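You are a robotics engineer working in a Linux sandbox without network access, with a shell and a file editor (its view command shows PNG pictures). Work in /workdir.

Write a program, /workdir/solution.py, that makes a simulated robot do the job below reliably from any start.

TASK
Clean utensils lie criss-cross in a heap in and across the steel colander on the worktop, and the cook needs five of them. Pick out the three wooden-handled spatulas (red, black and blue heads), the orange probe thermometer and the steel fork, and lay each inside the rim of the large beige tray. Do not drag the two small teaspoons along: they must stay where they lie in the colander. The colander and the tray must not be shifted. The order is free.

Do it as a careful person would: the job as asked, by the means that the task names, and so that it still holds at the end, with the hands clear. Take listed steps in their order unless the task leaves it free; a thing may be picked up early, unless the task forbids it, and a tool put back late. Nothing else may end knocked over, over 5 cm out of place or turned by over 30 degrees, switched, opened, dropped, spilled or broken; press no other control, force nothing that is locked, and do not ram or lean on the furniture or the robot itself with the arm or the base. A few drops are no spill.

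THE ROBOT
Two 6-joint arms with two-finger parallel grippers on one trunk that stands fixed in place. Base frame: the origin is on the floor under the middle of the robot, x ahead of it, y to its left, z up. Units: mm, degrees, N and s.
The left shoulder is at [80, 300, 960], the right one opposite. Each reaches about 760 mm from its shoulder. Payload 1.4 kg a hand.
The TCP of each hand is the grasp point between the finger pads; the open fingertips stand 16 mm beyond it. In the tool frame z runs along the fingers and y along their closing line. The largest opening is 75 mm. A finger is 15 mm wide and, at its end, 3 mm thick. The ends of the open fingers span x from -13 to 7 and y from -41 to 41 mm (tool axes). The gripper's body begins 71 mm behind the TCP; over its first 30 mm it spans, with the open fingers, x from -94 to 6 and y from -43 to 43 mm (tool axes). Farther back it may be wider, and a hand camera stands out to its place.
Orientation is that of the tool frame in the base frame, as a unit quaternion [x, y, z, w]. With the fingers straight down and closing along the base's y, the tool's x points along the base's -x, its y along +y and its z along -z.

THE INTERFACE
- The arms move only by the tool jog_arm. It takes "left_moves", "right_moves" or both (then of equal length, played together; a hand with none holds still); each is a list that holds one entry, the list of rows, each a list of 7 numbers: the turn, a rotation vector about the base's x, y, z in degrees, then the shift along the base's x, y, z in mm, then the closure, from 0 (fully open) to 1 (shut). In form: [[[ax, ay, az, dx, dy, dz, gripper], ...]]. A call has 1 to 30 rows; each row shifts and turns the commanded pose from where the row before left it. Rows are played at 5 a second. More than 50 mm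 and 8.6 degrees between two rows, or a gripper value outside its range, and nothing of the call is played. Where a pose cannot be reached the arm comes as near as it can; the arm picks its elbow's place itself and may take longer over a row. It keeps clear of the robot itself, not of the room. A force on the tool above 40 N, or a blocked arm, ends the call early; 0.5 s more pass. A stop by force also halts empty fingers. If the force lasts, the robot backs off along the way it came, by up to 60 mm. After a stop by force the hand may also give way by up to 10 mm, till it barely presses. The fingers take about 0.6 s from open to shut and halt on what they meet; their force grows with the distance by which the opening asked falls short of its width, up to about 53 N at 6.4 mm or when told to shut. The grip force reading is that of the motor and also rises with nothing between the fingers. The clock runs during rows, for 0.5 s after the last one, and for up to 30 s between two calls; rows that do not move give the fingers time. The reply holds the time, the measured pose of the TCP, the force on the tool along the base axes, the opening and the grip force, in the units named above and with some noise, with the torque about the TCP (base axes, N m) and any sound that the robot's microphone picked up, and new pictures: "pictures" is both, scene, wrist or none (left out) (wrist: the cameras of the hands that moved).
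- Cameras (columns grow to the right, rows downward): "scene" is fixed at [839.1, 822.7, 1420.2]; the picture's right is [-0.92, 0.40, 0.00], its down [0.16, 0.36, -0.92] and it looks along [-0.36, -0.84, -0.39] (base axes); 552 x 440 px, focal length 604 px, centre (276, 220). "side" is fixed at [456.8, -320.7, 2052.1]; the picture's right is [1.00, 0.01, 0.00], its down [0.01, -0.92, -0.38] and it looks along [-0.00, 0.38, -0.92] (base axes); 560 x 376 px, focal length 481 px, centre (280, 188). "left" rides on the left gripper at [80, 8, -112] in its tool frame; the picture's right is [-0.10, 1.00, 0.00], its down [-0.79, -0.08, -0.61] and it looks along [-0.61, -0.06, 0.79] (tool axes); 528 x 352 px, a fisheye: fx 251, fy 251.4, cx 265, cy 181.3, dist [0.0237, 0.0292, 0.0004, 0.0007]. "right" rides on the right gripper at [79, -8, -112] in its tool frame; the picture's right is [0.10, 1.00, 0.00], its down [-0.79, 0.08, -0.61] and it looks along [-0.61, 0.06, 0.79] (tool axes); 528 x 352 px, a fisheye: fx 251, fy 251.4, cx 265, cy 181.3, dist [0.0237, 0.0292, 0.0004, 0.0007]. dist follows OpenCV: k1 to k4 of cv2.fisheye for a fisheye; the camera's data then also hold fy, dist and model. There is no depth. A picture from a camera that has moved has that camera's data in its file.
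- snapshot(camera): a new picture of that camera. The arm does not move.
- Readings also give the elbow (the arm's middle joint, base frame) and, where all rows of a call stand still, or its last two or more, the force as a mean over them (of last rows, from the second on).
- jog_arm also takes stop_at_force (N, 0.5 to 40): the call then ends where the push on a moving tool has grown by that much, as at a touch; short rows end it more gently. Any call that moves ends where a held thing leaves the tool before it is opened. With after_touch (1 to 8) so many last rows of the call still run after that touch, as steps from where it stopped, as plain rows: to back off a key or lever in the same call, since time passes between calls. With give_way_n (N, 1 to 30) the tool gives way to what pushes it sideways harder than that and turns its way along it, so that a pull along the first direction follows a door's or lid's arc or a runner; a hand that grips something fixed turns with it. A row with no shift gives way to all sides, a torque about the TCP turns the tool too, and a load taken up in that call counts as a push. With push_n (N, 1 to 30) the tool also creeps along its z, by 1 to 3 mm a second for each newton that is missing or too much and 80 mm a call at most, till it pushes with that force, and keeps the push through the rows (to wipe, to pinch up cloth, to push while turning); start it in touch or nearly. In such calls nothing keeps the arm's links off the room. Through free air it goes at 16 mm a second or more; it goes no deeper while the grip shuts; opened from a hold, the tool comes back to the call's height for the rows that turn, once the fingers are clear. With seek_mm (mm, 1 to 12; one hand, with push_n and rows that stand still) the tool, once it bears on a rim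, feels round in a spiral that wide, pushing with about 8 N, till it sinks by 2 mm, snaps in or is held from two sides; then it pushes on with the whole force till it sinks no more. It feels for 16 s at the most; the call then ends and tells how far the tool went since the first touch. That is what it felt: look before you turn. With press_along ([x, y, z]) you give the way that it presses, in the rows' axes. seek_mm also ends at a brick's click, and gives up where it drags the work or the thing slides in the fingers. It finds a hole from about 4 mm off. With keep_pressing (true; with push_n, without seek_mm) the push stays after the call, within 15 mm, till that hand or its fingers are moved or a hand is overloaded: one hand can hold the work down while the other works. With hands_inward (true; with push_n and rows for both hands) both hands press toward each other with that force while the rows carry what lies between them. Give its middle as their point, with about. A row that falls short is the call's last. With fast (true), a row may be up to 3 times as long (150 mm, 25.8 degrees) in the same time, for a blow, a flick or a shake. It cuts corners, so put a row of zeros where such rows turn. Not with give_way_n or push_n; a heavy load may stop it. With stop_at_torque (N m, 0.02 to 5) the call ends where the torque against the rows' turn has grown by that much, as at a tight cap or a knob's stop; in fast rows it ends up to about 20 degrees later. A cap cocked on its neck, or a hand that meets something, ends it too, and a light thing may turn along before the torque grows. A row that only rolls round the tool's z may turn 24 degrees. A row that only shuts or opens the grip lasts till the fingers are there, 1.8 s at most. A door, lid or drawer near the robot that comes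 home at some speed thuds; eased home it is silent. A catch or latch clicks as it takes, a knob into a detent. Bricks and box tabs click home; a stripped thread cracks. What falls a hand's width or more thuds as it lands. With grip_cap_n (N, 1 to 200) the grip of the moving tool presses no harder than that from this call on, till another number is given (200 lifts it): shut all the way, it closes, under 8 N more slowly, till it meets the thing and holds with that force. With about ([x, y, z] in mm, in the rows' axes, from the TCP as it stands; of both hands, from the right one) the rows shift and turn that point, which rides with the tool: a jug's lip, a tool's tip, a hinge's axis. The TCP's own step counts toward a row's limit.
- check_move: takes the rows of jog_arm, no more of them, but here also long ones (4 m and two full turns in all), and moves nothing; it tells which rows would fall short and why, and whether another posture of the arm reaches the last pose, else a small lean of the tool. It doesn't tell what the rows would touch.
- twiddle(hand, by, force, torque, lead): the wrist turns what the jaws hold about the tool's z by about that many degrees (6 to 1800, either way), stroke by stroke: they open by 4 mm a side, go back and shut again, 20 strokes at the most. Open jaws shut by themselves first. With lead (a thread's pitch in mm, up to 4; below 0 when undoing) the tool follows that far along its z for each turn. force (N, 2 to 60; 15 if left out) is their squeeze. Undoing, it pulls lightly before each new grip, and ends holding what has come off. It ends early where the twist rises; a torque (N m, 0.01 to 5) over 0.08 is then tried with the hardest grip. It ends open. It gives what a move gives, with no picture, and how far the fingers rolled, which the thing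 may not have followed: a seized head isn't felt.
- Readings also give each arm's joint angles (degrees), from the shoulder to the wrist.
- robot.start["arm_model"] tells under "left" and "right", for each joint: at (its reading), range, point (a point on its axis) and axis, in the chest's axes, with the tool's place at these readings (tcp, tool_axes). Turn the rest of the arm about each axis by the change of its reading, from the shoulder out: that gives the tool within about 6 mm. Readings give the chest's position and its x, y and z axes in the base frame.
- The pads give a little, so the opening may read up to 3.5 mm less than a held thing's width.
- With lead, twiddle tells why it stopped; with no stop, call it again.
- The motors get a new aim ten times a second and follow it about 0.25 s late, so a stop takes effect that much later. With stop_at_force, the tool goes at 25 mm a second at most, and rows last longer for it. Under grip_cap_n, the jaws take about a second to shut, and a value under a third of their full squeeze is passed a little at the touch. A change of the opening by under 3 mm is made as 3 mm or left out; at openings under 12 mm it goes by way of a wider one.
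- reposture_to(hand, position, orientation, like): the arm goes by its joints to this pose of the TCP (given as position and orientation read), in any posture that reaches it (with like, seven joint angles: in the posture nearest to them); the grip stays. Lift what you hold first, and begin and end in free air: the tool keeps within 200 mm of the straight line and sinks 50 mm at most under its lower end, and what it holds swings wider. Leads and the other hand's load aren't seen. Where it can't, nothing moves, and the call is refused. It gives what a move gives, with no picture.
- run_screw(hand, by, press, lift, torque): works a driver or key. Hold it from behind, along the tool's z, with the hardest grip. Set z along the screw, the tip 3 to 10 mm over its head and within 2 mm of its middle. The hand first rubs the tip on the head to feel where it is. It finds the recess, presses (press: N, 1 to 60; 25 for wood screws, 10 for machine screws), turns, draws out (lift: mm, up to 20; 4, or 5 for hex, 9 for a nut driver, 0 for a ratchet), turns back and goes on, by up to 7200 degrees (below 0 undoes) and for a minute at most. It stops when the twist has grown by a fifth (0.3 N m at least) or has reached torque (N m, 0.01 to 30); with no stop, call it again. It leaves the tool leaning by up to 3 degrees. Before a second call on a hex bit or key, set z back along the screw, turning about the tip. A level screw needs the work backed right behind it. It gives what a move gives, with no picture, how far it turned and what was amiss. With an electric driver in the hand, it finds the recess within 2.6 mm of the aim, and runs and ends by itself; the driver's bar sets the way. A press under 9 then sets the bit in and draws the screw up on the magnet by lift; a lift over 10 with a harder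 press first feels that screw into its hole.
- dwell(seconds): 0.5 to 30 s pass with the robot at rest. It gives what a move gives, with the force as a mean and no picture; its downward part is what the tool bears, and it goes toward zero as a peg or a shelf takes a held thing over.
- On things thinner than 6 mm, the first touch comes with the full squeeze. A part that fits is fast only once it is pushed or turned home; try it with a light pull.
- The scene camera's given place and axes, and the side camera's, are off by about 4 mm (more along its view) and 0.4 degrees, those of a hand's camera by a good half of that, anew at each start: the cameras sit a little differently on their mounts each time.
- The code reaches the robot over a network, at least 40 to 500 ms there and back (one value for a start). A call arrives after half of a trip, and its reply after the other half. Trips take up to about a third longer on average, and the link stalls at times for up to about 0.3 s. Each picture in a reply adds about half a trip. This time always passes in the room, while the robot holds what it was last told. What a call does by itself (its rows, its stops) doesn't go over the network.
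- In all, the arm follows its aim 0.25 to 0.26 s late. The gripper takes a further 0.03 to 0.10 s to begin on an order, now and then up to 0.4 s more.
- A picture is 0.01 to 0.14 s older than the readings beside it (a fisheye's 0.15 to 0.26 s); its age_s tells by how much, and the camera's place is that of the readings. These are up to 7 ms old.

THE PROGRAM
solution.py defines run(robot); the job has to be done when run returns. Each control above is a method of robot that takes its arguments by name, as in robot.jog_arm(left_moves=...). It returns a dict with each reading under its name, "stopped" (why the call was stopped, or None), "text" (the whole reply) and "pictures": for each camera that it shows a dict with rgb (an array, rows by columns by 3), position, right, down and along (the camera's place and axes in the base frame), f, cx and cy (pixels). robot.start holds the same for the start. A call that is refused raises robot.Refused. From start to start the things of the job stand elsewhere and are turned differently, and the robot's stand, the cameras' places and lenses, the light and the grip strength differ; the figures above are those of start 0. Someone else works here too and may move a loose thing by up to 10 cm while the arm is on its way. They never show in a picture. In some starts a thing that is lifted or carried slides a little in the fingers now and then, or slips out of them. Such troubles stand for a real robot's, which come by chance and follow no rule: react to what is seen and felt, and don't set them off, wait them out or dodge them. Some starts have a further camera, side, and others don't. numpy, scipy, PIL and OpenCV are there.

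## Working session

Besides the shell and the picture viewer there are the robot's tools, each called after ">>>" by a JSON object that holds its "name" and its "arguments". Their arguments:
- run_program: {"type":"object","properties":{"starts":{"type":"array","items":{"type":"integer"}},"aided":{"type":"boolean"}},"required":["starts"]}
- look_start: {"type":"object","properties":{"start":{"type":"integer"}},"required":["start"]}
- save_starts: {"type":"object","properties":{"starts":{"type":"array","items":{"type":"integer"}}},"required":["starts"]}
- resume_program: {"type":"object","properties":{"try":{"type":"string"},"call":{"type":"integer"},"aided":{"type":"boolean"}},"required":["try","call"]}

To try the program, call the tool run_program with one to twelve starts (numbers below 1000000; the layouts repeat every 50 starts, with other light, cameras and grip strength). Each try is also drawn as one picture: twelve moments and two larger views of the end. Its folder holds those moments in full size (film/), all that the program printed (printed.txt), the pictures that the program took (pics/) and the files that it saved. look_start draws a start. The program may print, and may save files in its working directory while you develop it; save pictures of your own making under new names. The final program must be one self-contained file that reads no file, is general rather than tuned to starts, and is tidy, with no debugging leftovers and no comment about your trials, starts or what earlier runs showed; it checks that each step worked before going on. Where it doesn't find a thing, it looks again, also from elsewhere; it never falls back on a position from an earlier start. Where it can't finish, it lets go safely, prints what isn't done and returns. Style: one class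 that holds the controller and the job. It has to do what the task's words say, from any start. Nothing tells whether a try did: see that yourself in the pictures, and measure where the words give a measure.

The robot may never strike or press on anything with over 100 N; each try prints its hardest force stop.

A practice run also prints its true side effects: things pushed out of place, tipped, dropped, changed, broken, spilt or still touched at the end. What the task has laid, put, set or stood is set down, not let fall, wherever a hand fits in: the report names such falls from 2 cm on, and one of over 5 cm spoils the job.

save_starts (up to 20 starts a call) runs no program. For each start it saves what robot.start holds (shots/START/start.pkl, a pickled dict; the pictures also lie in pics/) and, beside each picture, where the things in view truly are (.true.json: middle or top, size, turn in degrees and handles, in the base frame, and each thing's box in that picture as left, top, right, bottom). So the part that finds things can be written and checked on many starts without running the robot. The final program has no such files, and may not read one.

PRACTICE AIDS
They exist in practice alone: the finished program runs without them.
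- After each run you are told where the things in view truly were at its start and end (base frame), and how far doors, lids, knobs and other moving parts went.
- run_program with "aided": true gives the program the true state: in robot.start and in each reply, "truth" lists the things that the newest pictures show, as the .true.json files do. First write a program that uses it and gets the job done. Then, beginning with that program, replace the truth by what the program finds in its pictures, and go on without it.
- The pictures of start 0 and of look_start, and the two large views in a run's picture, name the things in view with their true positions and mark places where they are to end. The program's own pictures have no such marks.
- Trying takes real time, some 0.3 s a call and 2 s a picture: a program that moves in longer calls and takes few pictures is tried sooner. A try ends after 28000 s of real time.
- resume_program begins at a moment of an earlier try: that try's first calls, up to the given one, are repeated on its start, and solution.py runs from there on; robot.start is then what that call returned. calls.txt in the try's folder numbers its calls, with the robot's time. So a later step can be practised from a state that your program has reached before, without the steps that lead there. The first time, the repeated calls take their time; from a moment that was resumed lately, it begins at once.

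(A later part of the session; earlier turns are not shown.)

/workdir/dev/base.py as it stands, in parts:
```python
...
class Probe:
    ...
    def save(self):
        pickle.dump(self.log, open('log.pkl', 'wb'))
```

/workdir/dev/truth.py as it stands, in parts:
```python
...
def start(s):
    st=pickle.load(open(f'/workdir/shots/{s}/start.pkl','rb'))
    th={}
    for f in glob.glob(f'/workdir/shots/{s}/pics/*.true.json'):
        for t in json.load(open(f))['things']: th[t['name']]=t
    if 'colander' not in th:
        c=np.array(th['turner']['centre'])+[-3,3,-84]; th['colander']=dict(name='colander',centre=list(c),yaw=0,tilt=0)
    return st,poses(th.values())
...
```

```bash
cd /workdir; ls runs/029_start419 runs/029_start419/film; ls runs/029_start419/pics | grep png | tr '\n' ' '; echo; sed -n 195,250p runs/029_start419/calls.txt
```

```text
runs/029_start419:
calls.txt
film
film.png
pics
printed.txt
solution.py

runs/029_start419/film:
00_0s.png
01_48s.png
02_102s.png
03_147s.png
04_208s.png
05_270s.png
06_356s.png
07_408s.png
08_443s.png
09_506s.png
10_564s.png
11_625s.png
000_left.png 000_right.png 000_scene.png 000_side.png 005_scene.png 006_side.png 010_left.png 016_right.png 022_left.png 028_right.png 033_right.png 035_scene.png 036_side.png 041_right.png 043_scene.png 044_side.png 051_right.png 052_scene.png 053_side.png 057_right.png 058_scene.png 059_side.png 073_right.png 074_scene.png 075_side.png 079_right.png 080_scene.png 081_side.png 097_right.png 099_scene.png 100_side.png 103_right.png 105_scene.png 106_side.png 115_left.png 116_scene.png 117_side.png 121_left.png 122_scene.png 123_side.png 135_left.png 136_scene.png 137_side.png 140_left.png 141_scene.png 142_side.png 147_right.png 148_scene.png 149_side.png 153_right.png 154_scene.png 155_side.png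 165_right.png 166_scene.png 167_side.png 170_right.png 171_scene.png 172_side.png 183_right.png 185_scene.png 186_side.png 189_right.png 191_scene.png 192_side.png 200_right.png 201_scene.png 202_side.png 206_right.png 207_scene.png 208_side.png 218_right.png 219_scene.png 220_side.png 224_right.png 225_scene.png 226_side.png 238_right.png 241_right.png 243_scene.png 244_side.png 247_right.png 250_right.png 252_scene.png 253_side.png 256_right.png 259_right.png 261_scene.png 262_side.png 266_right.png 269_right.png 272_scene.png 273_side.png 280_right.png 281_scene.png 282_side.png 286_right.png 287_scene.png 288_side.png 296_right.png 297_scene.png 298_side.png 301_right.png 302_scene.png 303_side.png 313_right.png 315_scene.png 316_side.png 319_right.png 323_right.png 329_right.png 331_scene.png 332_side.png 338_right.png 339_scene.png 340_side.png 344_right.png 345_scene.png 346_side.png 356_right.png 357_scene.png 358_side.png 362_right.png 363_scene.png 364_side.png 377_right.png 380_scene.png 381_side.png 384_right.png 387_right.png 389_scene.png 390_side.png 
195 325.8 s snapshot
196 326.0 s snapshot
197 334.9 s jog_arm
198 335.9 s jog_arm
199 337.0 s dwell
200 337.1 s snapshot
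201 337.3 s snapshot
202 337.7 s snapshot
203 341.8 s jog_arm
204 343.0 s jog_arm
205 344.0 s jog_arm
206 345.2 s jog_arm
207 349.6 s jog_arm
208 351.0 s jog_arm
209 356.2 s jog_arm
210 357.2 s jog_arm
211 358.8 s jog_arm
212 359.9 s dwell
213 359.9 s snapshot
214 362.0 s jog_arm
215 363.1 s dwell
216 363.2 s snapshot
217 364.4 s dwell
218 364.5 s snapshot
219 364.8 s snapshot
220 369.8 s jog_arm
221 370.9 s dwell
222 371.0 s snapshot
223 373.3 s jog_arm
224 374.4 s dwell
225 374.4 s snapshot
226 375.6 s dwell
227 375.7 s snapshot
228 376.0 s snapshot
229 380.5 s jog_arm
230 381.5 s dwell
231 381.6 s snapshot
232 384.7 s jog_arm
233 385.8 s dwell
234 385.9 s snapshot
235 387.1 s dwell
236 387.2 s snapshot
237 387.4 s snapshot
238 397.3 s jog_arm
239 401.7 s jog_arm
240 402.8 s dwell
241 402.8 s snapshot
242 405.2 s jog_arm
243 406.3 s dwell
244 406.4 s snapshot
245 407.6 s dwell
246 407.7 s snapshot
247 408.0 s snapshot
248 416.4 s jog_arm
249 423.4 s jog_arm
250 424.2 s jog_arm
```

```bash
cd /workdir; sed -n 1,400p dev/src/f_job.py 2>/dev/null || ls dev/src
```

```text
    # The job.

    def park(self, hand):
        self.travel(hand, PARKED)

    def view_from(self, hand, target, reach, before=()):
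        self.park(OTHER[hand])
        self.travel(hand, self.vantage(hand, target, reach, before))
        if self.closure[hand] and not self.holds(hand):
            self.set_gap(hand, FULL_GAP)
        return self.look([hand])

    def nearest_hand(self, point):
        return min(SIDE, key=lambda hand: np.linalg.norm(point - ARM_ROOT[hand]))

    def raise_arms(self):
        """Draws both hands straight up from where they start, tipping the fingers outward, and parks them."""
        for hand in SIDE:
            start, way = self.tool(hand), np.linspace(0, 1, 6)[1:]
            poses = shift(z=way * (WORKTOP + HEAP_HEIGHT - start[2, 3])) @ start @ turn('y', -45 * way)
            self.follow(hand, np.vstack([self.solve(hand, poses)[0], PARKED]), 26)
        return True

    def survey(self):
        """Calibrates both arms on the heap, and finds the colander and what else shows from there."""
        views, heap = self.look(self.fixed), None
        saved = self.errors, self.covariance
        for x, y in ((560, 120), (560, -120), (480, 380), (480, -380), (680, 0)):
            spot = np.array([x, y, WORKTOP + 100]) if heap is None else heap
            for hand in SIDE:
                self.pose = {}
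                views += self.view_from(hand, spot, 380, views[len(self.fixed):])
                self.errors, self.covariance = saved[0], saved[1].copy()
                places = self.register(views)
                spot = heap = np.mean(list(places.values()), 0) if len(places) > 1 else heap
                spot = np.array([x, -y, WORKTOP + 100]) if heap is None else heap
            if heap is not None and len(views) >= len(self.fixed) + 4:
                self.digest(views, [RED, BLUE, BLACK, COLANDER, TRAY])
                if COLANDER in self.pose:
                    return True
        self.errors, self.covariance, self.pose = *saved, {}
        raise RuntimeError('the colander was not found')

    def find_tray(self):
        """Looks for the tray where it was last seen, else on both sides of the colander."""
        spots = [self.pose[TRAY][:3, 3]] if TRAY in self.pose else []
        beside = np.clip(self.pose[COLANDER][1, 3] + np.array([-350, 350, -550, 550]), -500, 500)
        spots += [np.array([520, y, WORKTOP]) for y in beside]
        if not any(self.inspect(spot, 1, [TRAY], 340)[TRAY] for spot in spots):
            raise RuntimeError('the tray was not found')
        return True

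    def inspect(self, spot, count, wanted, reach=300, doubted=None):
        """Looks at a spot from so many sides. A doubted thing is sought as if it had never been seen."""
        hand, views, self.spot = self.nearest_hand(spot), [], spot
        for _ in range(count):
            views += self.view_from(hand, spot, reach, views)
        self.pose.pop(doubted, None)
        return self.digest(views + self.look(self.fixed), wanted)

    def in_tray(self, name):
        if name not in self.pose or TRAY not in self.pose:
            return False
        spheres = moved(invert(self.pose[TRAY]) @ self.pose[name], utensil_spheres(name))
        return (beyond_outline(SHAPES[TRAY][0], spheres) + spheres[:, 3]).max() < -6 and spheres[:, 2].max() < 45

    def burden(self, name):
        """How many utensils lie over this one."""
        rising = moved(shift(z=np.arange(8, 100, 4)) @ self.pose[name], utensil_spheres(name))
        return sum((distance(other, apply(invert(self.pose[other]), rising[..., :3])) < 0).any()
                   for other in UTENSILS if other != name and other in self.pose)

    def take(self, name, plan):
        """Closes a hand on a utensil, with two looks on the way in. The fork is too thin to show from there."""
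        hand, planned = plan.hand, self.pose[name]
        self.set_gap(hand, opening(plan.width))
        self.travel(hand, self.solve(hand, self.eased(hand, backed_off(planned @ plan.entry, APPROACH)))[0])
        for ways in ((APPROACH,), (32, 21)):
            for way in ways:
                self.glide(hand, backed_off(self.pose[name] @ plan.entry, way))
            seen = self.digest(self.look([hand] + self.fixed))
            lost = not self.held and seen[COLANDER if name == FORK else name] is False
            if lost or separation(self.pose[name], planned) > 15:
                raise RuntimeError('the %s is not where it was' % name)
        legs = [backed_off(self.pose[name] @ plan.entry, way) for way in (12, 5, 0)]
        self.settle(hand, legs, np.geomspace(1.5, 5, 10))
        self.set_gap(hand, 0)
        if self.gap(hand) < EMPTY_GAP:
            raise RuntimeError('the fingers missed the %s' % name)
        self.held = SimpleNamespace(hand=hand, name=name, hold=plan.hold, width=plan.width)

    def pick(self, name):
        plan = self.plan_pick(name)
        if plan is None:
            raise RuntimeError('no grasp reaches the %s' % name)
        self.park(OTHER[plan.hand])
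        self.take(name, plan)
        self.glide(plan.hand, shift(z=LIFT) @ self.tool(plan.hand), pace=5)
        self.loosen([other for other in UTENSILS if other in self.pose and not self.in_tray(other)], 4)
        self.check_hold()

    def check_hold(self):
        """Finds out how the utensil sits in the fingers. A narrow gap means that it has rolled onto its edge."""
        held, gap = self.held, self.gap(self.held.hand)
        if gap < EMPTY_GAP:
            raise RuntimeError('the %s has slipped out' % held.name)
        if gap < min(2 * SHAPES[held.name][0].z1 + 3, 0.6 * held.width):
            held.hold = turn('x', np.copysign(90, roll_of(held.hold)) - roll_of(held.hold)) @ held.hold
        held.width = gap + 1
        return self.digest(self.look([held.hand] + self.fixed), [held.name, TRAY, *filter(self.in_tray, UTENSILS)])

    def let_go(self, hand, width):
        self.set_gap(hand, release_gap(width))
        self.glide(hand, backed_off(self.tool(hand), APPROACH))

    def hand_over(self, plan):
        giver = self.held
        self.park(plan.hand)
        self.travel(giver.hand, plan.meeting)
        self.check_hold()
        self.take(giver.name, plan)
        self.let_go(giver.hand, giver.width + 9)
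        self.park(giver.hand)
        self.check_hold()

    def lay(self, place):
        """Lowers the held utensil till its lower end meets the floor, swings it down about that end, and lets go."""
        held = self.held
        tolerances = np.array([5, 7, 9]) + 2 * self.failures[held.name]
        holds = held.hold @ pivoted(np.linspace(0, place.pivot, 2 + abs(place.pivot) // 8))
        tips = apply(invert(holds), place.tip[None])[:, 0]
        poses = place.pose @ frame(tips[-1] - tips)
        self.settle(held.hand, shift(z=(22, 13)) @ poses[0], tolerances[1:])
        if place.pivot:
            self.glide(held.hand, shift(z=8) @ poses[0])
            self.set_gap(held.hand, 0, LIGHT)
            self.follow(held.hand, self.solve(held.hand, shift(z=9) @ poses)[0], 8)
            held.hold = holds[-1]
        self.settle(held.hand, shift(z=(6, 1.5)) @ place.pose, tolerances)
        self.held = None
        self.assume(held.name, place.slot @ shift(z=-SHAPES[held.name][0].z0), np.r_[6, 4, 2, 0.05, 0.02, 0.04])
        self.let_go(held.hand, held.width)

    def deliver(self):
        """Brings the held utensil over the tray, by way of the other hand if that is better, and lays it down."""
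        swaps, looked = 0, False
        for _ in range(8):
            held = self.held
            place = self.placement(held.hand, held.name, held.width, held.hold[None], np.zeros(1))
            if swaps < 2 and (place is None or place.cost > HANDOVER_COST + 3):
                swap = self.plan_handover(held.hand, held.name, held.hold, held.width)
                if swap and (place is None or swap.cost < place.cost - 2 * looked):
                    self.hand_over(swap)
                    swaps, looked = swaps + 1, False
                    continue
            if place is None:
                continue
            hover = self.solve(held.hand, place.hover)[0]
            near = looked and np.abs((hover - self.joints(held.hand)) * JOINT_WEIGHTS).max() < 20
            self.park(OTHER[held.hand])
            self.travel(held.hand, hover)
            if near:
                return self.lay(place)
            looked = self.check_hold()[TRAY] is not False
            if not looked:
                self.find_tray()
        self.set_aside()

    def set_aside(self):
        """Puts the held utensil down as well as it goes, so that it can be taken anew."""
        held = self.held
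        self.travel(held.hand, self.refuge())
        self.held = None
        self.assume(held.name, self.tool(held.hand) @ invert(held.hold))
        self.let_go(held.hand, held.width)

    def choose(self):
        """The utensil to go for next: a spatula that is unaccounted for, else one that nothing lies on."""
        def rank(name):
            hidden = 0.5 if name in (THERMOMETER, FORK) else -1
            return (self.burden(name) if name in self.pose else hidden) + self.failures[name] // 3, UTENSILS.index(name)
        return min(self.left_over(), key=rank)

    def find(self, name):
        """Takes a fresh look at a utensil: where it was last known, else in and round the colander and the tray."""
        colander, tray = self.pose[COLANDER][:3, 3] - [0, 0, 40], self.pose[TRAY][:3, 3]
        spots = [colander, colander, tray, (colander + tray) / 2]
        spots += [colander + offset for offset in ((0, 200, -80), (-180, 0, -80), (0, -200, -80), (180, 0, -80))]
        trusted = self.failures[name] % 3 < 2
        last = self.pose[name][:3, 3] if name in self.pose else self.dropped.get(name)
        if last is not None and np.linalg.norm((last - colander)[:2]) > BOWL_RADIUS:
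            spots.insert(0 if trusted else 1, last)
        count = {THERMOMETER: 2, FORK: 3}.get(name, 1 if name in self.pose and not self.failures[name] else 2)
        wanted, reach = set(UTENSILS[:4] + (name, COLANDER, TRAY)), 230 if name == FORK else 280
        for spot in spots:
            if self.inspect(spot, count, wanted, reach, None if trusted and name != THERMOMETER else name)[name]:
                aside = np.linalg.norm(self.pose[name][:3, 3] - spot) > 150
                if not aside or self.inspect(self.pose[name][:3, 3], count, wanted, reach)[name]:
                    return
            count, trusted = 4 if name == FORK else 2, False
        self.pose.pop(name, None)
        self.failures[name] += 2
        raise RuntimeError('the %s was not found' % name)

    def recover(self):
        """Gets the hands clear after a step that did not work, keeping hold of what they still carry."""
        if self.held and self.gap(self.held.hand) < EMPTY_GAP:
            carried = self.tool(self.held.hand) @ invert(self.held.hold)
            self.dropped[self.held.name] = np.r_[carried[:2, 3], WORKTOP + 20]
            self.pose.pop(self.held.name, None)
            self.held = None
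        for hand in SIDE:
            if self.holds(hand):
                self.set_gap(hand, 0)
                continue
            if self.closure[hand] == 1:
                self.set_gap(hand, opening(self.gap(hand)))
            if self.room(hand, self.joints(hand)) < MARGIN - 5:
                self.glide(hand, backed_off(self.tool(hand), APPROACH / 1.5))

    def left_over(self):
        return [name for name in UTENSILS if not self.in_tray(name)]

    def step(self):
        """Moves one more utensil, or looks over the tray once all seem to be there. Tells whether to stop."""
        if not self.held:
            if not self.left_over():
                seen = self.inspect(self.pose[TRAY][:3, 3], 2, SHAPES)
                for name in UTENSILS:
                    if seen[name] is False:
                        self.find(name)
                return not self.left_over()
            if all(self.failures[name] >= PATIENCE for name in self.left_over()):
                return True
            self.target = self.choose()
            self.find(self.target)
            if self.in_tray(self.target) or self.choose() != self.target:
                return False
            self.pick(self.target)
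        self.deliver()
        if not self.inspect(self.pose[TRAY][:3, 3], 1, [self.target, TRAY])[self.target]:
            self.find(self.target)
        return False

    def withdraw(self):
        """Lets go of what is still held and parks both arms."""
        if self.held:
            self.set_aside()
        for hand in SIDE:
            self.park(hand)
        return True

    def persist(self, action, attempts):
        """Repeats an action till it reports success, getting the hands clear after each setback."""
        clear = True
        for _ in range(attempts):
            try:
                if not clear:
                    clear = True
                    self.recover()
                if action():
                    return True
            except Exception as setback:
                print('Setback:', setback)
                clear = False
                if self.target:
                    self.failures[self.target] += 1
        return False

    def work(self):
        if all(self.persist(action, 3) for action in (self.raise_arms, self.survey, self.find_tray)):
            self.persist(self.step, ATTEMPTS)
        self.persist(self.withdraw, 4)
        if self.left_over():
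            print('Not on the tray:', ', '.join(self.left_over()))
        else:
            print('All five utensils lie on the tray.')
```

```bash
cd /workdir; python - <<'E'
from PIL import Image, ImageDraw
d='runs/029_start419/pics/'
names=['189_right','200_right','206_right','218_right','224_right','238_right','241_right','247_right','250_right','207_scene','225_scene','243_scene']
W,H=528,352
im=Image.new('RGB',(W*3,H*4))
for i,n in enumerate(names):
    a=Image.open(d+n+'.png').convert('RGB').resize((W,H))
    ImageDraw.Draw(a).text((4,4),n,fill=(255,255,0))
    im.paste(a,((i%3)*W,(i//3)*H))
im.save('v.png')
E
```

```text
(no output)
```

View /workdir/v.png

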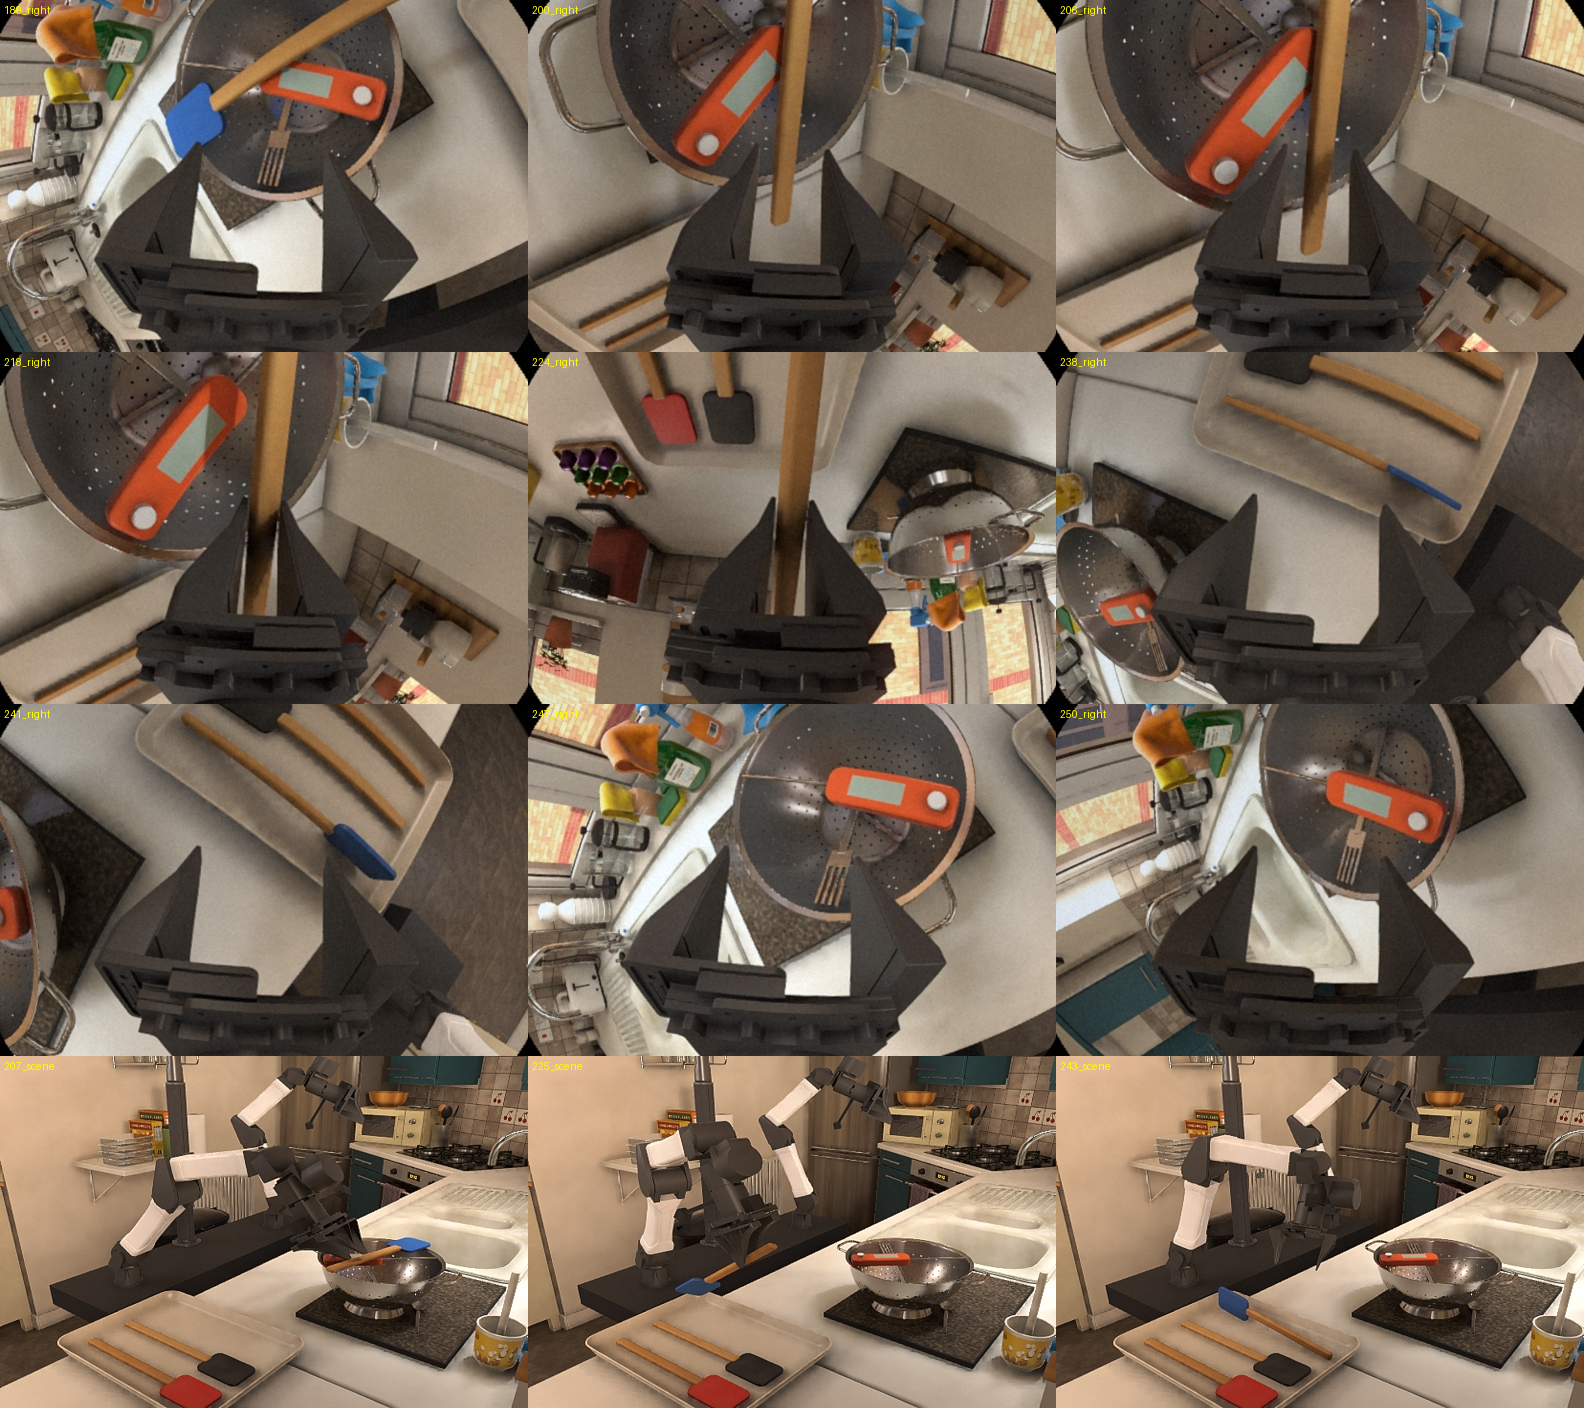

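```bash
cd /workdir; python - <<'E'
from PIL import Image, ImageDraw
d='runs/029_start419/pics/'
names=['338_right','344_right','356_right','362_right','377_right','384_right','387_right','363_scene','380_scene']
W,H=528,352
im=Image.new('RGB',(W*3,H*3))
for i,n in enumerate(names):
    a=Image.open(d+n+'.png').convert('RGB').resize((W,H))
    ImageDraw.Draw(a).text((4,4),n,fill=(255,255,0))
    im.paste(a,((i%3)*W,(i//3)*H))
im.save('v.png')
E
ls runs/029_start436/pics | grep png | tr '\n' ' '; ls runs/029_start436/film; head -5 runs/029_start436/calls.txt; cat runs/029_start436/pics/010_left.json
```

```text
000_left.png 000_right.png 000_scene.png 000_side.png 005_scene.png 006_side.png 010_left.png 016_right.png 022_left.png 028_right.png 032_right.png 034_scene.png 035_side.png 042_left.png 044_scene.png 045_side.png 051_left.png 052_scene.png 053_side.png 057_left.png 058_scene.png 059_side.png 068_left.png 069_scene.png 070_side.png 074_left.png 075_scene.png 076_side.png 082_right.png 083_scene.png 084_side.png 088_right.png 089_scene.png 090_side.png 105_right.png 106_scene.png 107_side.png 110_right.png 111_scene.png 112_side.png 129_left.png 131_scene.png 132_side.png 139_left.png 140_scene.png 141_side.png 145_left.png 146_scene.png 147_side.png 155_left.png 156_scene.png 157_side.png 161_left.png 162_scene.png 163_side.png 181_right.png 183_scene.png 184_side.png 192_left.png 194_scene.png 195_side.png 202_left.png 203_scene.png 204_side.png 208_left.png 209_scene.png 210_side.png 222_left.png 223_scene.png 224_side.png 227_left.png 228_scene.png 229_side.png 234_right.png 235_scene.png 236_side.png 240_right.png 241_scene.png 242_side.png 253_right.png 254_scene.png 255_side.png 258_right.png 259_scene.png 260_side.png 271_right.png 274_scene.png 275_side.png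 281_left.png 285_left.png 287_scene.png 288_side.png 294_left.png 295_scene.png 296_side.png 300_left.png 301_scene.png 302_side.png 311_left.png 312_scene.png 313_side.png 316_left.png 317_scene.png 318_side.png 333_right.png 335_scene.png 336_side.png 342_left.png 347_left.png 350_left.png 352_scene.png 353_side.png 358_left.png 359_scene.png 360_side.png 364_left.png 365_scene.png 366_side.png 379_left.png 380_scene.png 381_side.png 384_left.png 385_scene.png 386_side.png 391_right.png 392_scene.png 393_side.png 397_right.png 398_scene.png 399_side.png 408_right.png 409_scene.png 410_side.png 413_right.png 414_scene.png 415_side.png 426_right.png 428_scene.png 429_side.png 432_right.png 437_right.png 439_scene.png 440_side.png 443_right.png 446_right.png 448_scene.png 449_side.png 00_0s.png
01_50s.png
02_128s.png
03_172s.png
04_288s.png
05_348s.png
06_413s.png
07_448s.png
08_540s.png
09_582s.png
10_648s.png
11_666s.png
1 4.2 s jog_arm
2 8.2 s jog_arm
3 9.2 s dwell
4 9.3 s snapshot
5 9.6 s snapshot
{"position": [392.5, 162.6, 1348.4], "right": [-0.8267, -0.2632, -0.4974], "down": [-0.3635, 0.9245, 0.1147], "along": [0.4297, 0.2755, -0.8599], "f": 251.0, "cx": 265.0, "cy": 181.3, "fy": 251.4, "dist": [0.0237, 0.0292, 0.0004, 0.0007], "model": "fisheye", "age_s": 0.212}
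```

View /workdir/v.png

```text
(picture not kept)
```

```bash
cd /workdir; cat dev/src/e_move*
```

```text
    # Moving.

    def jog(self, hand, steps, **options):
        rows = [[*map(float, step), float(self.closure[hand])] for step in steps]
        for k in range(0, len(rows), 30):
            self.state = self.robot.jog_arm(**{hand + '_moves': [rows[k:k + 30]]}, **options)
            if self.state['stopped']:
                raise RuntimeError('the %s arm was stopped: %s' % (hand, self.state['stopped']))

    def set_gap(self, hand, gap, force=FIRM):
        self.closure[hand] = 1 - gap / FULL_GAP
        self.jog(hand, np.zeros((3, 6)), grip_cap_n=force)

    def follow(self, hand, corners, pace):
        """Moves from the present joint readings through these, by about pace mm a row.

        Friction keeps a joint behind its command, so the command leads it in the way that it goes.
        A command that was out of reach stays where it is, so the next move starts from there."""
        corners = np.vstack([self.unreached.pop(hand, self.joints(hand)), corners])
        joints = np.vstack([np.linspace(a, b, 60) for a, b in zip(corners, corners[1:])])
        poses = forward(hand, joints)[0]
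        steps = twist_between(poses[:-1], poses[1:])
        sizes = np.max([np.linalg.norm(steps[:, :3], axis=-1), 270 * np.linalg.norm(steps[:, 3:], axis=-1),
                        3 * np.abs(np.diff(joints, axis=0)).max(-1)], 0)
        way = np.r_[0, np.cumsum(sizes + 1e-9)]
        marks = np.linspace(0, way[-1], 2 + int(way[-1] / pace))
        joints = np.stack([np.interp(marks, way, angles) for angles in joints.T], -1)
        leads = [self.lead[hand]]
        for change in np.diff(joints, axis=0):
            leads.append(np.clip(leads[-1] + change, -JOINT_PLAY, JOINT_PLAY))
        self.lead[hand] = leads[-1]
        poses = forward(hand, joints + leads)[0]
        steps = twist_between(poses[:-1], poses[1:])
        self.jog(hand, np.vstack([np.c_[np.degrees(steps[:, 3:]), steps[:, :3]], np.zeros(6)]))
        if 'out of reach' in self.state['text']:
            self.unreached[hand] = corners[-1]

    def travel(self, hand, goal):
        for _ in range(3):
            if np.abs(goal - self.joints(hand)).max() < 2.5:
                return
            self.follow(hand, self.route(hand, goal), 26)

    def glide(self, hand, pose, pace=8):
        """Moves the TCP straight to a true pose, or as near as the joints allow."""
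        start = self.tool(hand)
        poses = self.eased(hand, nudge(start, np.linspace(0, 1, 5)[1:, None] * twist_between(start, pose)))
        self.follow(hand, np.clip(self.solve(hand, poses)[0], *JOINT_LIMITS.T), pace)

    def settle(self, hand, legs, tolerances):
        """Glides through poses and corrects the last one. The joints stick and slip, so each correction is partial."""
        goal = self.eased(hand, legs[-1])
        for tolerance in tolerances:
            for pose in legs:
                self.glide(hand, pose)
            miss = twist_between(self.tool(hand), goal)
            if np.linalg.norm(miss * [1, 1, 1, 60, 60, 60]) < tolerance:
                return
            legs = [nudge(self.tool(hand), 0.65 * miss)]
        raise RuntimeError('the %s hand did not get to its place' % hand)
```

```bash
cd /workdir; python - <<'E'
import re
L=[l.split() for l in open('runs/029_start436/calls.txt')]
s=''
prev=0
for l in L:
    t=float(l[1]); k=l[3]
    s+=('%s:J%.1f '%(l[0],t-prev) if k=='jog_arm' else ('d ' if k=='dwell' else 'S '))
    prev=t
print(s)
E
cat runs/029_start436/calls.txt | tail -3
```

```text
1:J4.2 2:J4.0 d S S 6:J5.3 d S 9:J5.5 10:J6.7 d S 13:J7.1 14:J6.0 d S 17:J6.4 18:J6.6 d S 21:J11.0 d S d S S 27:J9.0 28:J0.8 29:J5.7 d S d S S 35:J9.1 36:J1.6 37:J1.0 d S S S 42:J1.6 43:J0.9 d S S S 48:J1.6 49:J1.2 50:J1.0 51:J1.0 52:J1.4 53:J2.6 d S S S 58:J10.6 d S S S 63:J4.1 64:J3.6 65:J1.0 d S S S 70:J1.8 71:J1.2 d S S S 76:J1.9 77:J0.9 78:J1.0 79:J1.1 80:J1.0 81:J1.0 82:J1.3 83:J1.4 84:J2.0 85:J6.9 86:J1.4 d S S S 91:J4.5 d S S S 96:J5.6 97:J1.4 98:J1.2 99:J1.0 100:J1.2 101:J0.9 102:J1.0 103:J0.9 104:J1.6 105:J4.5 106:J1.0 107:J5.4 108:J1.4 d S d S S 114:J4.3 115:J6.9 116:J1.2 117:J1.2 d S S S 122:J1.8 123:J1.0 d S S S 128:J1.8 129:J1.2 130:J1.0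 131:J1.0 132:J1.4 133:J2.5 d S S S 138:J5.9 139:J1.0 d S S S 144:J1.8 145:J1.3 146:J1.2 147:J1.0 148:J1.2 149:J2.6 150:J0.9 151:J1.2 152:J1.2 153:J2.0 154:J5.8 155:J6.7 156:J1.0 157:J1.6 d S d S S 163:J7.1 164:J0.9 165:J1.0 166:J6.4 167:J1.8 d S d S S 173:J3.8 174:J6.9 175:J3.0 176:J0.9 d S S S 181:J1.6 182:J1.4 d S S S 187:J1.6 188:J1.2 189:J1.0 190:J1.1 191:J1.2 192:J1.0 193:J1.0 194:J1.0 195:J1.6 196:J1.9 d S S S 201:J6.7 d S S S 206:J2.1 207:J3.4 208:J0.9 d S S S 213:J1.6 214:J1.2 d S S S 219:J1.7 220:J1.0 221:J0.9 222:J1.4 223:J1.8 224:J2.0 225:J7.1 226:J1.6 d S S S 231:J3.1 d S S S 236:J1.9 237:J1.2 238:J1.0 239:J1.0 240:J1.0 241:J1.3 242:J2.0 243:J6.6 244:J1.5 d S d S S 250:J7.1 251:J1.3 252:J6.4 253:J1.6 d S 256:J2.5 d S d S S 262:J7.5 263:J7.1 264:J1.0 265:J1.0 d S S S 270:J1.8 271:J1.2 d S S S 276:J1.6 277:J1.2 278:J1.0 279:J1.0 280:J1.0 281:J1.7 282:J2.2 d S S S 287:J5.4 d S S S 292:J1.9 293:J1.6 294:J1.2 295:J1.0 296:J1.2 297:J2.5 298:J1.2 299:J1.0 300:J1.8 301:J2.0 302:J6.6 303:J5.1 d S d S S 309:J5.5 310:J1.0 311:J4.9 312:J2.3 d S 315:J7.1 316:J3.6 d S 319:J2.0 d S d S S 325:J16.1 326:J4.7 327:J1.0 d S S S 332:J1.6 333:J1.7 d S S S 338:J1.6 339:J1.0 340:J1.0 341:J0.9 342:J1.0 343:J1.2 344:J1.0 345:J1.0 346:J0.9 347:J1.5 348:J2.1 d S S S 353:J11.4 d S S S 358:J2.2 359:J4.8 360:J1.0 d S S S 365:J1.6 366:J1.2 d S S S 371:J1.6 372:J1.0 373:J1.0 374:J1.4 375:J1.6 376:J1.9 377:J5.8 d S S S 382:J5.3 d S S S 387:J3.6 388:J1.2 389:J1.2 390:J1.1 391:J1.0 392:J1.4 393:J2.0 394:J4.9 395:J2.0 d S d S S 401:J2.0 d S 404:J6.9 405:J4.2 406:J1.0 d S d S S 412:J5.1 d S 415:J2.1 d S d S S 421:J7.2 
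419 659.0 s snapshot
420 659.2 s snapshot
421 666.4 s jog_arm
```

View /workdir/runs/029_start436/film.png

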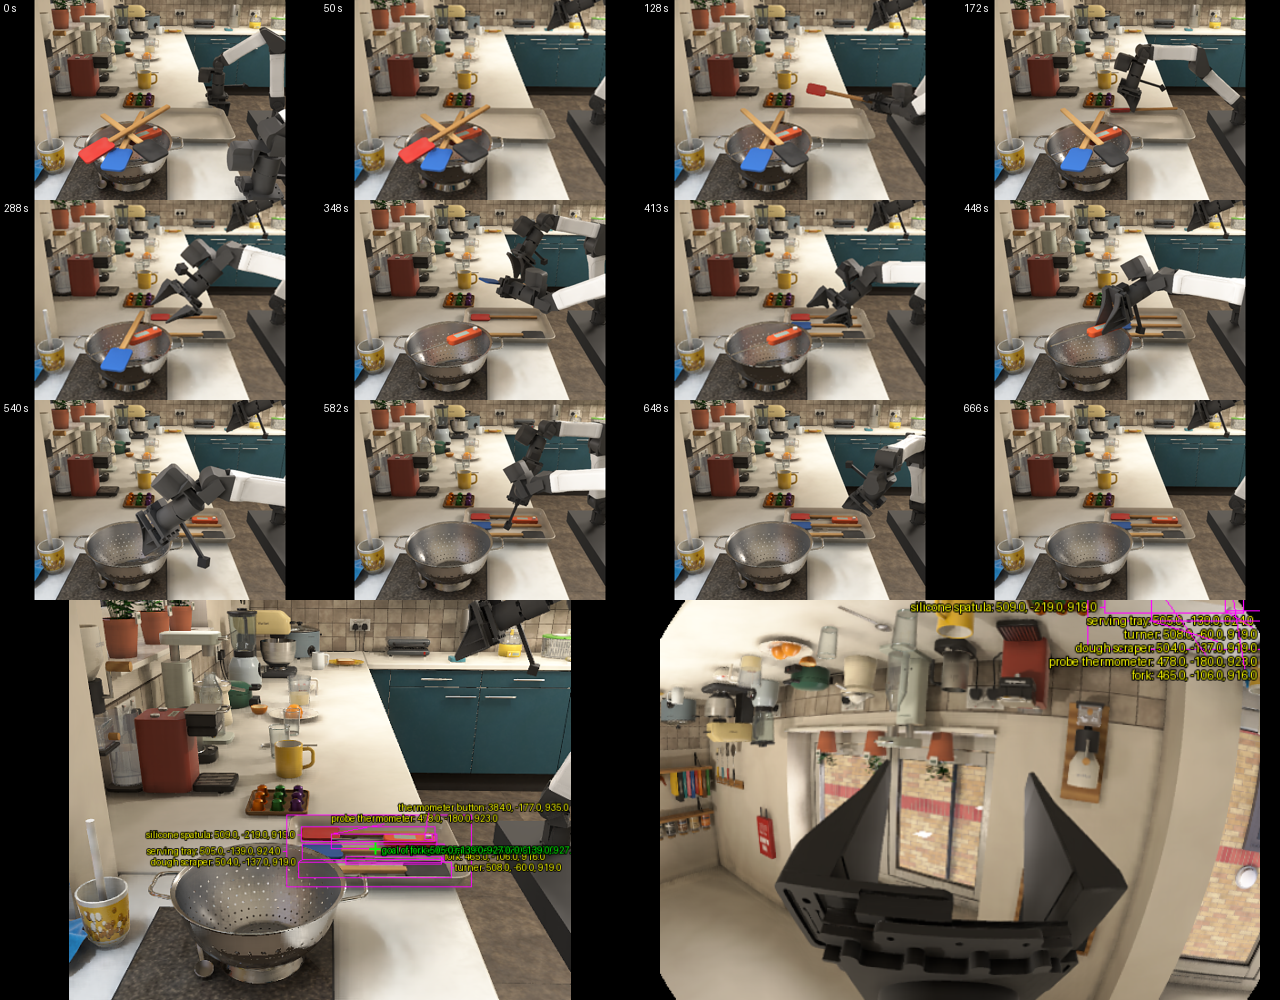

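```bash
cd /workdir; cp solution.py dev/solution_final_028.py; sed -n 94,112p runs/029_start436/calls.txt; cat > solution.py <<'E'
def run(robot):
    print(robot.start['text'])
    print(robot.start['stopped'])
    for name in ('scene', 'side', 'right'):
        try:
            robot.snapshot(camera=name)
        except Exception as e:
            print(e)
E
```

```text
94 171.6 s snapshot
95 171.8 s snapshot
96 177.4 s jog_arm
97 178.8 s jog_arm
98 180.0 s jog_arm
99 181.0 s jog_arm
100 182.2 s jog_arm
101 183.1 s jog_arm
102 184.1 s jog_arm
103 185.0 s jog_arm
104 186.6 s jog_arm
105 191.1 s jog_arm
106 192.1 s jog_arm
107 197.5 s jog_arm
108 198.9 s jog_arm
109 199.9 s dwell
110 200.0 s snapshot
111 201.2 s dwell
112 201.3 s snapshot
```

>>> {"name": "resume_program", "arguments": {"try": "029_start436", "call": 103}}

```text
start 436: the program ran to its end; ended at 185 s after 3 calls; force stops 1, the hardest at 40 N; side effects: serving tray is still touched; picture: runs/030_start436/film.png
truly, at the start (base frame, mm): silicone spatula middle [689.0, 209.0, 1085.0], turned 40.0 degrees; serving tray middle [505.0, -138.0, 924.0], turned 0.0 degrees; turner middle [694.0, 207.0, 1072.0], turned 130.0 degrees; dough scraper middle [690.0, 205.0, 1063.0], turned 80.0 degrees; probe thermometer middle [693.0, 211.0, 1048.0], turned 40.0 degrees; fork middle [671.0, 223.0, 996.0], turned 142.0 degrees; dishwasher program dial middle [373.0, -375.0, 777.0], turned to 0.0 degrees (shut 0.0, open 240.0); dishwasher power button middle [382.0, -316.0, 771.0], slid to -0.0 (shut 0.0, open 2.0); washing machine program dial middle [431.0, 202.0, 776.0], turned to -0.0 degrees (shut 0.0, open 315.0); washing machine soap drawer middle [522.0, 380.0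, 770.0], slid to 0.0 (shut 0.0, open 200.0); washing machine power button middle [439.0, 49.0, 760.0], slid to -0.0 (shut 0.0, open 2.0); dishwasher start button middle [382.0, -654.0, 771.0], slid to -0.0 (shut 0.0, open 2.0); washing machine start button middle [439.0, -56.0, 760.0], slid to -0.0 (shut 0.0, open 2.0); coffee capsule middle [674.0, -354.0, 929.0], turned 0.0 degrees; coffee capsule middle [674.0, -400.0, 929.0], turned 0.0 degrees; thermometer button middle [621.0, 151.0, 1059.0], slid to -0.0 (shut 0.0, open 4.0)
truly, at the end (base frame, mm): silicone spatula middle [508.0, -215.0, 919.0], turned 1.0 degrees; serving tray middle [505.0, -138.0, 924.0], turned 0.0 degrees; turner middle [693.0, 207.0, 1074.0], turned 130.0 degrees; dough scraper middle [690.0, 205.0, 1063.0], turned 80.0 degrees; probe thermometer middle [693.0, 211.0, 1048.0], turned 40.0 degrees; fork middle [671.0, 223.0, 996.0], turned 142.0 degrees; coffee capsule middle [674.0, -354.0, 929.0], turned 0.0 degrees; coffee capsule middle [720.0, -354.0, 929.0], turned 0.0 degrees; coffee capsule middle [674.0, -400.0, 929.0], turned 0.0 degrees; dishwasher power button middle [382.0, -316.0, 771.0], slid to -0.0 (shut 0.0, open 2.0); coffee capsule middle [720.0, -400.0, 929.0], turned 0.0 degrees; capsule dish middle [720.0, -400.0, 916.0], turned 0.0 degrees; coffee capsule middle [766.0, -354.0, 929.0], turned 0.0 degrees; washing machine start button middle [439.0, -56.0, 760.0], slid to -0.0 (shut 0.0, open 2.0); coffee capsule middle [674.0, -446.0, 929.0], turned 0.0 degrees; dishwasher program dial middle [373.0, -375.0, 777.0], turned to 0.0 degrees (shut 0.0, open 240.0)
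truly, parts that move: dishwasher program dial turns from 0 (shut) to 240 (open) degrees: 0 at the start, 0 to 0 on the way, 0 at the end; dishwasher power button slides from 0 (shut) to 2 (open) mm: -0 at the start, -0 to -0 on the way, -0 at the end; washing machine program dial turns from 0 (shut) to 315 (open) degrees: -0 at the start, -0 to -0 on the way, -0 at the end; washing machine soap drawer slides from 0 (shut) to 200 (open) mm: 0 at the start, 0 to 0 on the way, 0 at the end; washing machine power button slides from 0 (shut) to 2 (open) mm: -0 at the start, -0 to -0 on the way, -0 at the end; dishwasher start button slides from 0 (shut) to 2 (open) mm: -0 at the start, -0 to -0 on the way, -0 at the end; washing machine start button slides from 0 (shut) to 2 (open) mm: -0 at the start, -0 to -0 on the way, -0 at the end; thermometer button slides from 0 (shut) to 4 (open) mm: -0 at the start, -0 to -0 on the way, -0 at the end
time: 185.0
left_position: [292.1, 409.5, 1286.5]
left_orientation: [-0.185, 0.819, 0.124, 0.529]
left_contact_force: [0.6, 0.0, 0.3]
left_mean force: [0.42, -0.14, -0.96]
left_ft_torque: [-0.01, 0.02, -0.02]
left_finger_gap: 35.2
left_gripper_force: 0.0
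left_joint angles: [-24.5, -20.5, 0.0, 64.7, 70.0, 91.2, 0.1]
left_elbow: [-6.2, 270.0, 1206.9]
right_position: [549.6, -216.2, 934.3]
right_orientation: [-0.007, 0.981, 0.006, 0.192]
right_contact_force: [1.4, 0.0, 0.5]
right_mean force: [-2.65, -0.98, 6.4]
right_ft_torque: [0.02, -0.03, -0.03]
right_finger_gap: 27.3
right_gripper_force: 0.2
right_joint angles: [9.9, 41.6, 0.0, 58.5, 57.9, 92.9, 8.6]
right_elbow: [252.2, -266.1, 1157.3]
right joints allow a turn about the tool's z of: [110.0, -130.0]
chest position: [-0.1, 0.0, 960.0]
chest axes: [[1.0, 0.0, 0.0], [0.0, 1.0, 0.0], [0.0, 0.0, 1.0]]
stops so far: 1, the hardest at 40 N
stopped in row 2 (right hand): the force on the tool passed its limit at 40 N (the readings are from after the stop); the commanded pose is now the measured one
stopped in row 2 (right hand): the force on the tool passed its limit at 40 N (the readings are from after the stop); the commanded pose is now the measured one
```

>>> {"name": "resume_program", "arguments": {"try": "029_start436", "call": 102}}

```text
start 436: the program ran to its end; ended at 184 s after 3 calls; force stops 0; side effects: silicone spatula is still touched; picture: runs/031_start436/film.png
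truly, at the start (base frame, mm): silicone spatula middle [689.0, 209.0, 1085.0], turned 40.0 degrees; serving tray middle [505.0, -138.0, 924.0], turned 0.0 degrees; turner middle [694.0, 207.0, 1072.0], turned 130.0 degrees; dough scraper middle [690.0, 205.0, 1063.0], turned 80.0 degrees; probe thermometer middle [693.0, 211.0, 1048.0], turned 40.0 degrees; fork middle [671.0, 223.0, 996.0], turned 142.0 degrees; dishwasher program dial middle [373.0, -375.0, 777.0], turned to 0.0 degrees (shut 0.0, open 240.0); dishwasher power button middle [382.0, -316.0, 771.0], slid to -0.0 (shut 0.0, open 2.0); washing machine program dial middle [431.0, 202.0, 776.0], turned to -0.0 degrees (shut 0.0, open 315.0); washing machine soap drawer middle [522.0, 380.0, 770.0], slid to 0.0 (shut 0.0, open 200.0); washing machine power button middle [439.0, 49.0, 760.0], slid to -0.0 (shut 0.0, open 2.0); dishwasher start button middle [382.0, -654.0, 771.0], slid to -0.0 (shut 0.0, open 2.0); washing machine start button middle [439.0, -56.0, 760.0], slid to -0.0 (shut 0.0, open 2.0); coffee capsule middle [674.0, -354.0, 929.0], turned 0.0 degrees; coffee capsule middle [674.0, -400.0, 929.0], turned 0.0 degrees; thermometer button middle [621.0, 151.0, 1059.0], slid to -0.0 (shut 0.0, open 4.0)
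truly, at the end (base frame, mm): silicone spatula middle [508.0, -218.0, 931.0], turned 1.0 degrees; serving tray middle [505.0, -138.0, 924.0], turned 0.0 degrees; turner middle [693.0, 207.0, 1074.0], turned 130.0 degrees; dough scraper middle [690.0, 205.0, 1063.0], turned 80.0 degrees; probe thermometer middle [693.0, 211.0, 1048.0], turned 40.0 degrees; fork middle [671.0, 223.0, 996.0], turned 142.0 degrees; coffee capsule middle [674.0, -354.0, 929.0], turned 0.0 degrees; coffee capsule middle [720.0, -354.0, 929.0], turned 0.0 degrees; coffee capsule middle [674.0, -400.0, 929.0], turned 0.0 degrees; coffee capsule middle [720.0, -400.0, 929.0], turned 0.0 degrees; capsule dish middle [720.0, -400.0, 916.0], turned 0.0 degrees; coffee capsule middle [766.0, -354.0, 929.0], turned 0.0 degrees; dishwasher power button middle [382.0, -316.0, 771.0], slid to -0.0 (shut 0.0, open 2.0); coffee capsule middle [674.0, -446.0, 929.0], turned 0.0 degrees; washing machine start button middle [439.0, -56.0, 760.0], slid to -0.0 (shut 0.0, open 2.0); coffee capsule middle [766.0, -400.0, 929.0], turned 0.0 degrees
truly, parts that move: dishwasher program dial turns from 0 (shut) to 240 (open) degrees: 0 at the start, 0 to 0 on the way, 0 at the end; dishwasher power button slides from 0 (shut) to 2 (open) mm: -0 at the start, -0 to -0 on the way, -0 at the end; washing machine program dial turns from 0 (shut) to 315 (open) degrees: -0 at the start, -0 to -0 on the way, -0 at the end; washing machine soap drawer slides from 0 (shut) to 200 (open) mm: 0 at the start, 0 to 0 on the way, 0 at the end; washing machine power button slides from 0 (shut) to 2 (open) mm: -0 at the start, -0 to -0 on the way, -0 at the end; dishwasher start button slides from 0 (shut) to 2 (open)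 mm: -0 at the start, -0 to -0 on the way, -0 at the end; washing machine start button slides from 0 (shut) to 2 (open) mm: -0 at the start, -0 to -0 on the way, -0 at the end; thermometer button slides from 0 (shut) to 4 (open) mm: -0 at the start, -0 to -0 on the way, -0 at the end
time: 184.1
left_position: [292.0, 409.5, 1286.5]
left_orientation: [-0.184, 0.819, 0.123, 0.529]
left_contact_force: [1.2, -0.5, -0.8]
left_ft_torque: [0.04, -0.01, 0.02]
left_finger_gap: 35.2
left_gripper_force: 0.0
left_joint angles: [-24.5, -20.5, 0.0, 64.7, 70.0, 91.2, 0.1]
left_elbow: [-6.0, 269.9, 1207.0]
right_position: [551.2, -215.1, 941.0]
right_orientation: [-0.008, 0.979, 0.008, 0.203]
right_contact_force: [1.4, 0.3, 8.2]
right_ft_torque: [-0.11, -0.11, -0.04]
right_finger_gap: 19.2
right_gripper_force: 56.3
right_joint angles: [10.0, 40.7, 0.0, 58.7, 57.3, 92.8, 8.5]
right_elbow: [248.9, -266.9, 1160.1]
right joints allow a turn about the tool's z of: [110.0, -130.0]
chest position: [-0.3, 0.0, 960.0]
chest axes: [[1.0, 0.0, 0.0002], [0.0, 1.0, -0.0001], [-0.0002, 0.0001, 1.0]]
None
```

>>> {"name": "resume_program", "arguments": {"try": "029_start436", "call": 100}}

```text
start 436: the program ran to its end; ended at 182 s after 3 calls; force stops 0; side effects: silicone spatula is still touched; picture: runs/032_start436/film.png
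truly, at the start (base frame, mm): silicone spatula middle [689.0, 209.0, 1085.0], turned 40.0 degrees; serving tray middle [505.0, -138.0, 924.0], turned 0.0 degrees; turner middle [694.0, 207.0, 1072.0], turned 130.0 degrees; dough scraper middle [690.0, 205.0, 1063.0], turned 80.0 degrees; probe thermometer middle [693.0, 211.0, 1048.0], turned 40.0 degrees; fork middle [671.0, 223.0, 996.0], turned 142.0 degrees; dishwasher program dial middle [373.0, -375.0, 777.0], turned to 0.0 degrees (shut 0.0, open 240.0); dishwasher power button middle [382.0, -316.0, 771.0], slid to -0.0 (shut 0.0, open 2.0); washing machine program dial middle [431.0, 202.0, 776.0], turned to -0.0 degrees (shut 0.0, open 315.0); washing machine soap drawer middle [522.0, 380.0, 770.0], slid to 0.0 (shut 0.0, open 200.0); washing machine power button middle [439.0, 49.0, 760.0], slid to -0.0 (shut 0.0, open 2.0); dishwasher start button middle [382.0, -654.0, 771.0], slid to -0.0 (shut 0.0, open 2.0); washing machine start button middle [439.0, -56.0, 760.0], slid to -0.0 (shut 0.0, open 2.0); coffee capsule middle [674.0, -354.0, 929.0], turned 0.0 degrees; coffee capsule middle [674.0, -400.0, 929.0], turned 0.0 degrees; thermometer button middle [621.0, 151.0, 1059.0], slid to -0.0 (shut 0.0, open 4.0)
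truly, at the end (base frame, mm): silicone spatula middle [508.0, -218.0, 932.0], turned 1.0 degrees; serving tray middle [505.0, -138.0, 924.0], turned 0.0 degrees; turner middle [693.0, 207.0, 1074.0], turned 130.0 degrees; dough scraper middle [690.0, 205.0, 1063.0], turned 80.0 degrees; probe thermometer middle [693.0, 211.0, 1048.0], turned 40.0 degrees; fork middle [671.0, 223.0, 996.0], turned 142.0 degrees; coffee capsule middle [674.0, -354.0, 929.0], turned 0.0 degrees; coffee capsule middle [720.0, -354.0, 929.0], turned 0.0 degrees; coffee capsule middle [674.0, -400.0, 929.0], turned 0.0 degrees; coffee capsule middle [720.0, -400.0, 929.0], turned 0.0 degrees; capsule dish middle [720.0, -400.0, 916.0], turned 0.0 degrees; coffee capsule middle [766.0, -354.0, 929.0], turned 0.0 degrees; dishwasher power button middle [382.0, -316.0, 771.0], slid to -0.0 (shut 0.0, open 2.0); coffee capsule middle [674.0, -446.0, 929.0], turned 0.0 degrees; washing machine start button middle [439.0, -56.0, 760.0], slid to -0.0 (shut 0.0, open 2.0); coffee capsule middle [766.0, -400.0, 929.0], turned 0.0 degrees
truly, parts that move: dishwasher program dial turns from 0 (shut) to 240 (open) degrees: 0 at the start, 0 to 0 on the way, 0 at the end; dishwasher power button slides from 0 (shut) to 2 (open) mm: -0 at the start, -0 to -0 on the way, -0 at the end; washing machine program dial turns from 0 (shut) to 315 (open) degrees: -0 at the start, -0 to -0 on the way, -0 at the end; washing machine soap drawer slides from 0 (shut) to 200 (open) mm: 0 at the start, 0 to 0 on the way, 0 at the end; washing machine power button slides from 0 (shut) to 2 (open) mm: -0 at the start, -0 to -0 on the way, -0 at the end; dishwasher start button slides from 0 (shut) to 2 (open)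 mm: -0 at the start, -0 to -0 on the way, -0 at the end; washing machine start button slides from 0 (shut) to 2 (open) mm: -0 at the start, -0 to -0 on the way, -0 at the end; thermometer button slides from 0 (shut) to 4 (open) mm: -0 at the start, -0 to -0 on the way, -0 at the end
time: 182.2
left_position: [292.0, 409.5, 1286.4]
left_orientation: [-0.184, 0.819, 0.123, 0.529]
left_contact_force: [1.2, -0.5, -0.9]
left_ft_torque: [0.04, -0.01, 0.02]
left_finger_gap: 35.2
left_gripper_force: 0.0
left_joint angles: [-24.5, -20.5, 0.0, 64.7, 70.0, 91.2, 0.1]
left_elbow: [-6.0, 269.9, 1207.0]
right_position: [551.4, -216.1, 942.2]
right_orientation: [-0.007, 0.979, 0.007, 0.204]
right_contact_force: [4.0, 0.8, 4.6]
right_ft_torque: [-0.01, 0.02, 0.0]
right_finger_gap: 19.2
right_gripper_force: 56.3
right_joint angles: [9.9, 40.7, 0.0, 58.5, 57.5, 93.0, 8.6]
right_elbow: [248.9, -266.9, 1160.1]
right joints allow a turn about the tool's z of: [110.0, -130.0]
chest position: [-0.2, 0.0, 960.0]
chest axes: [[1.0, 0.0, 0.0001], [0.0, 1.0, 0.0], [-0.0001, 0.0, 1.0]]
None
```

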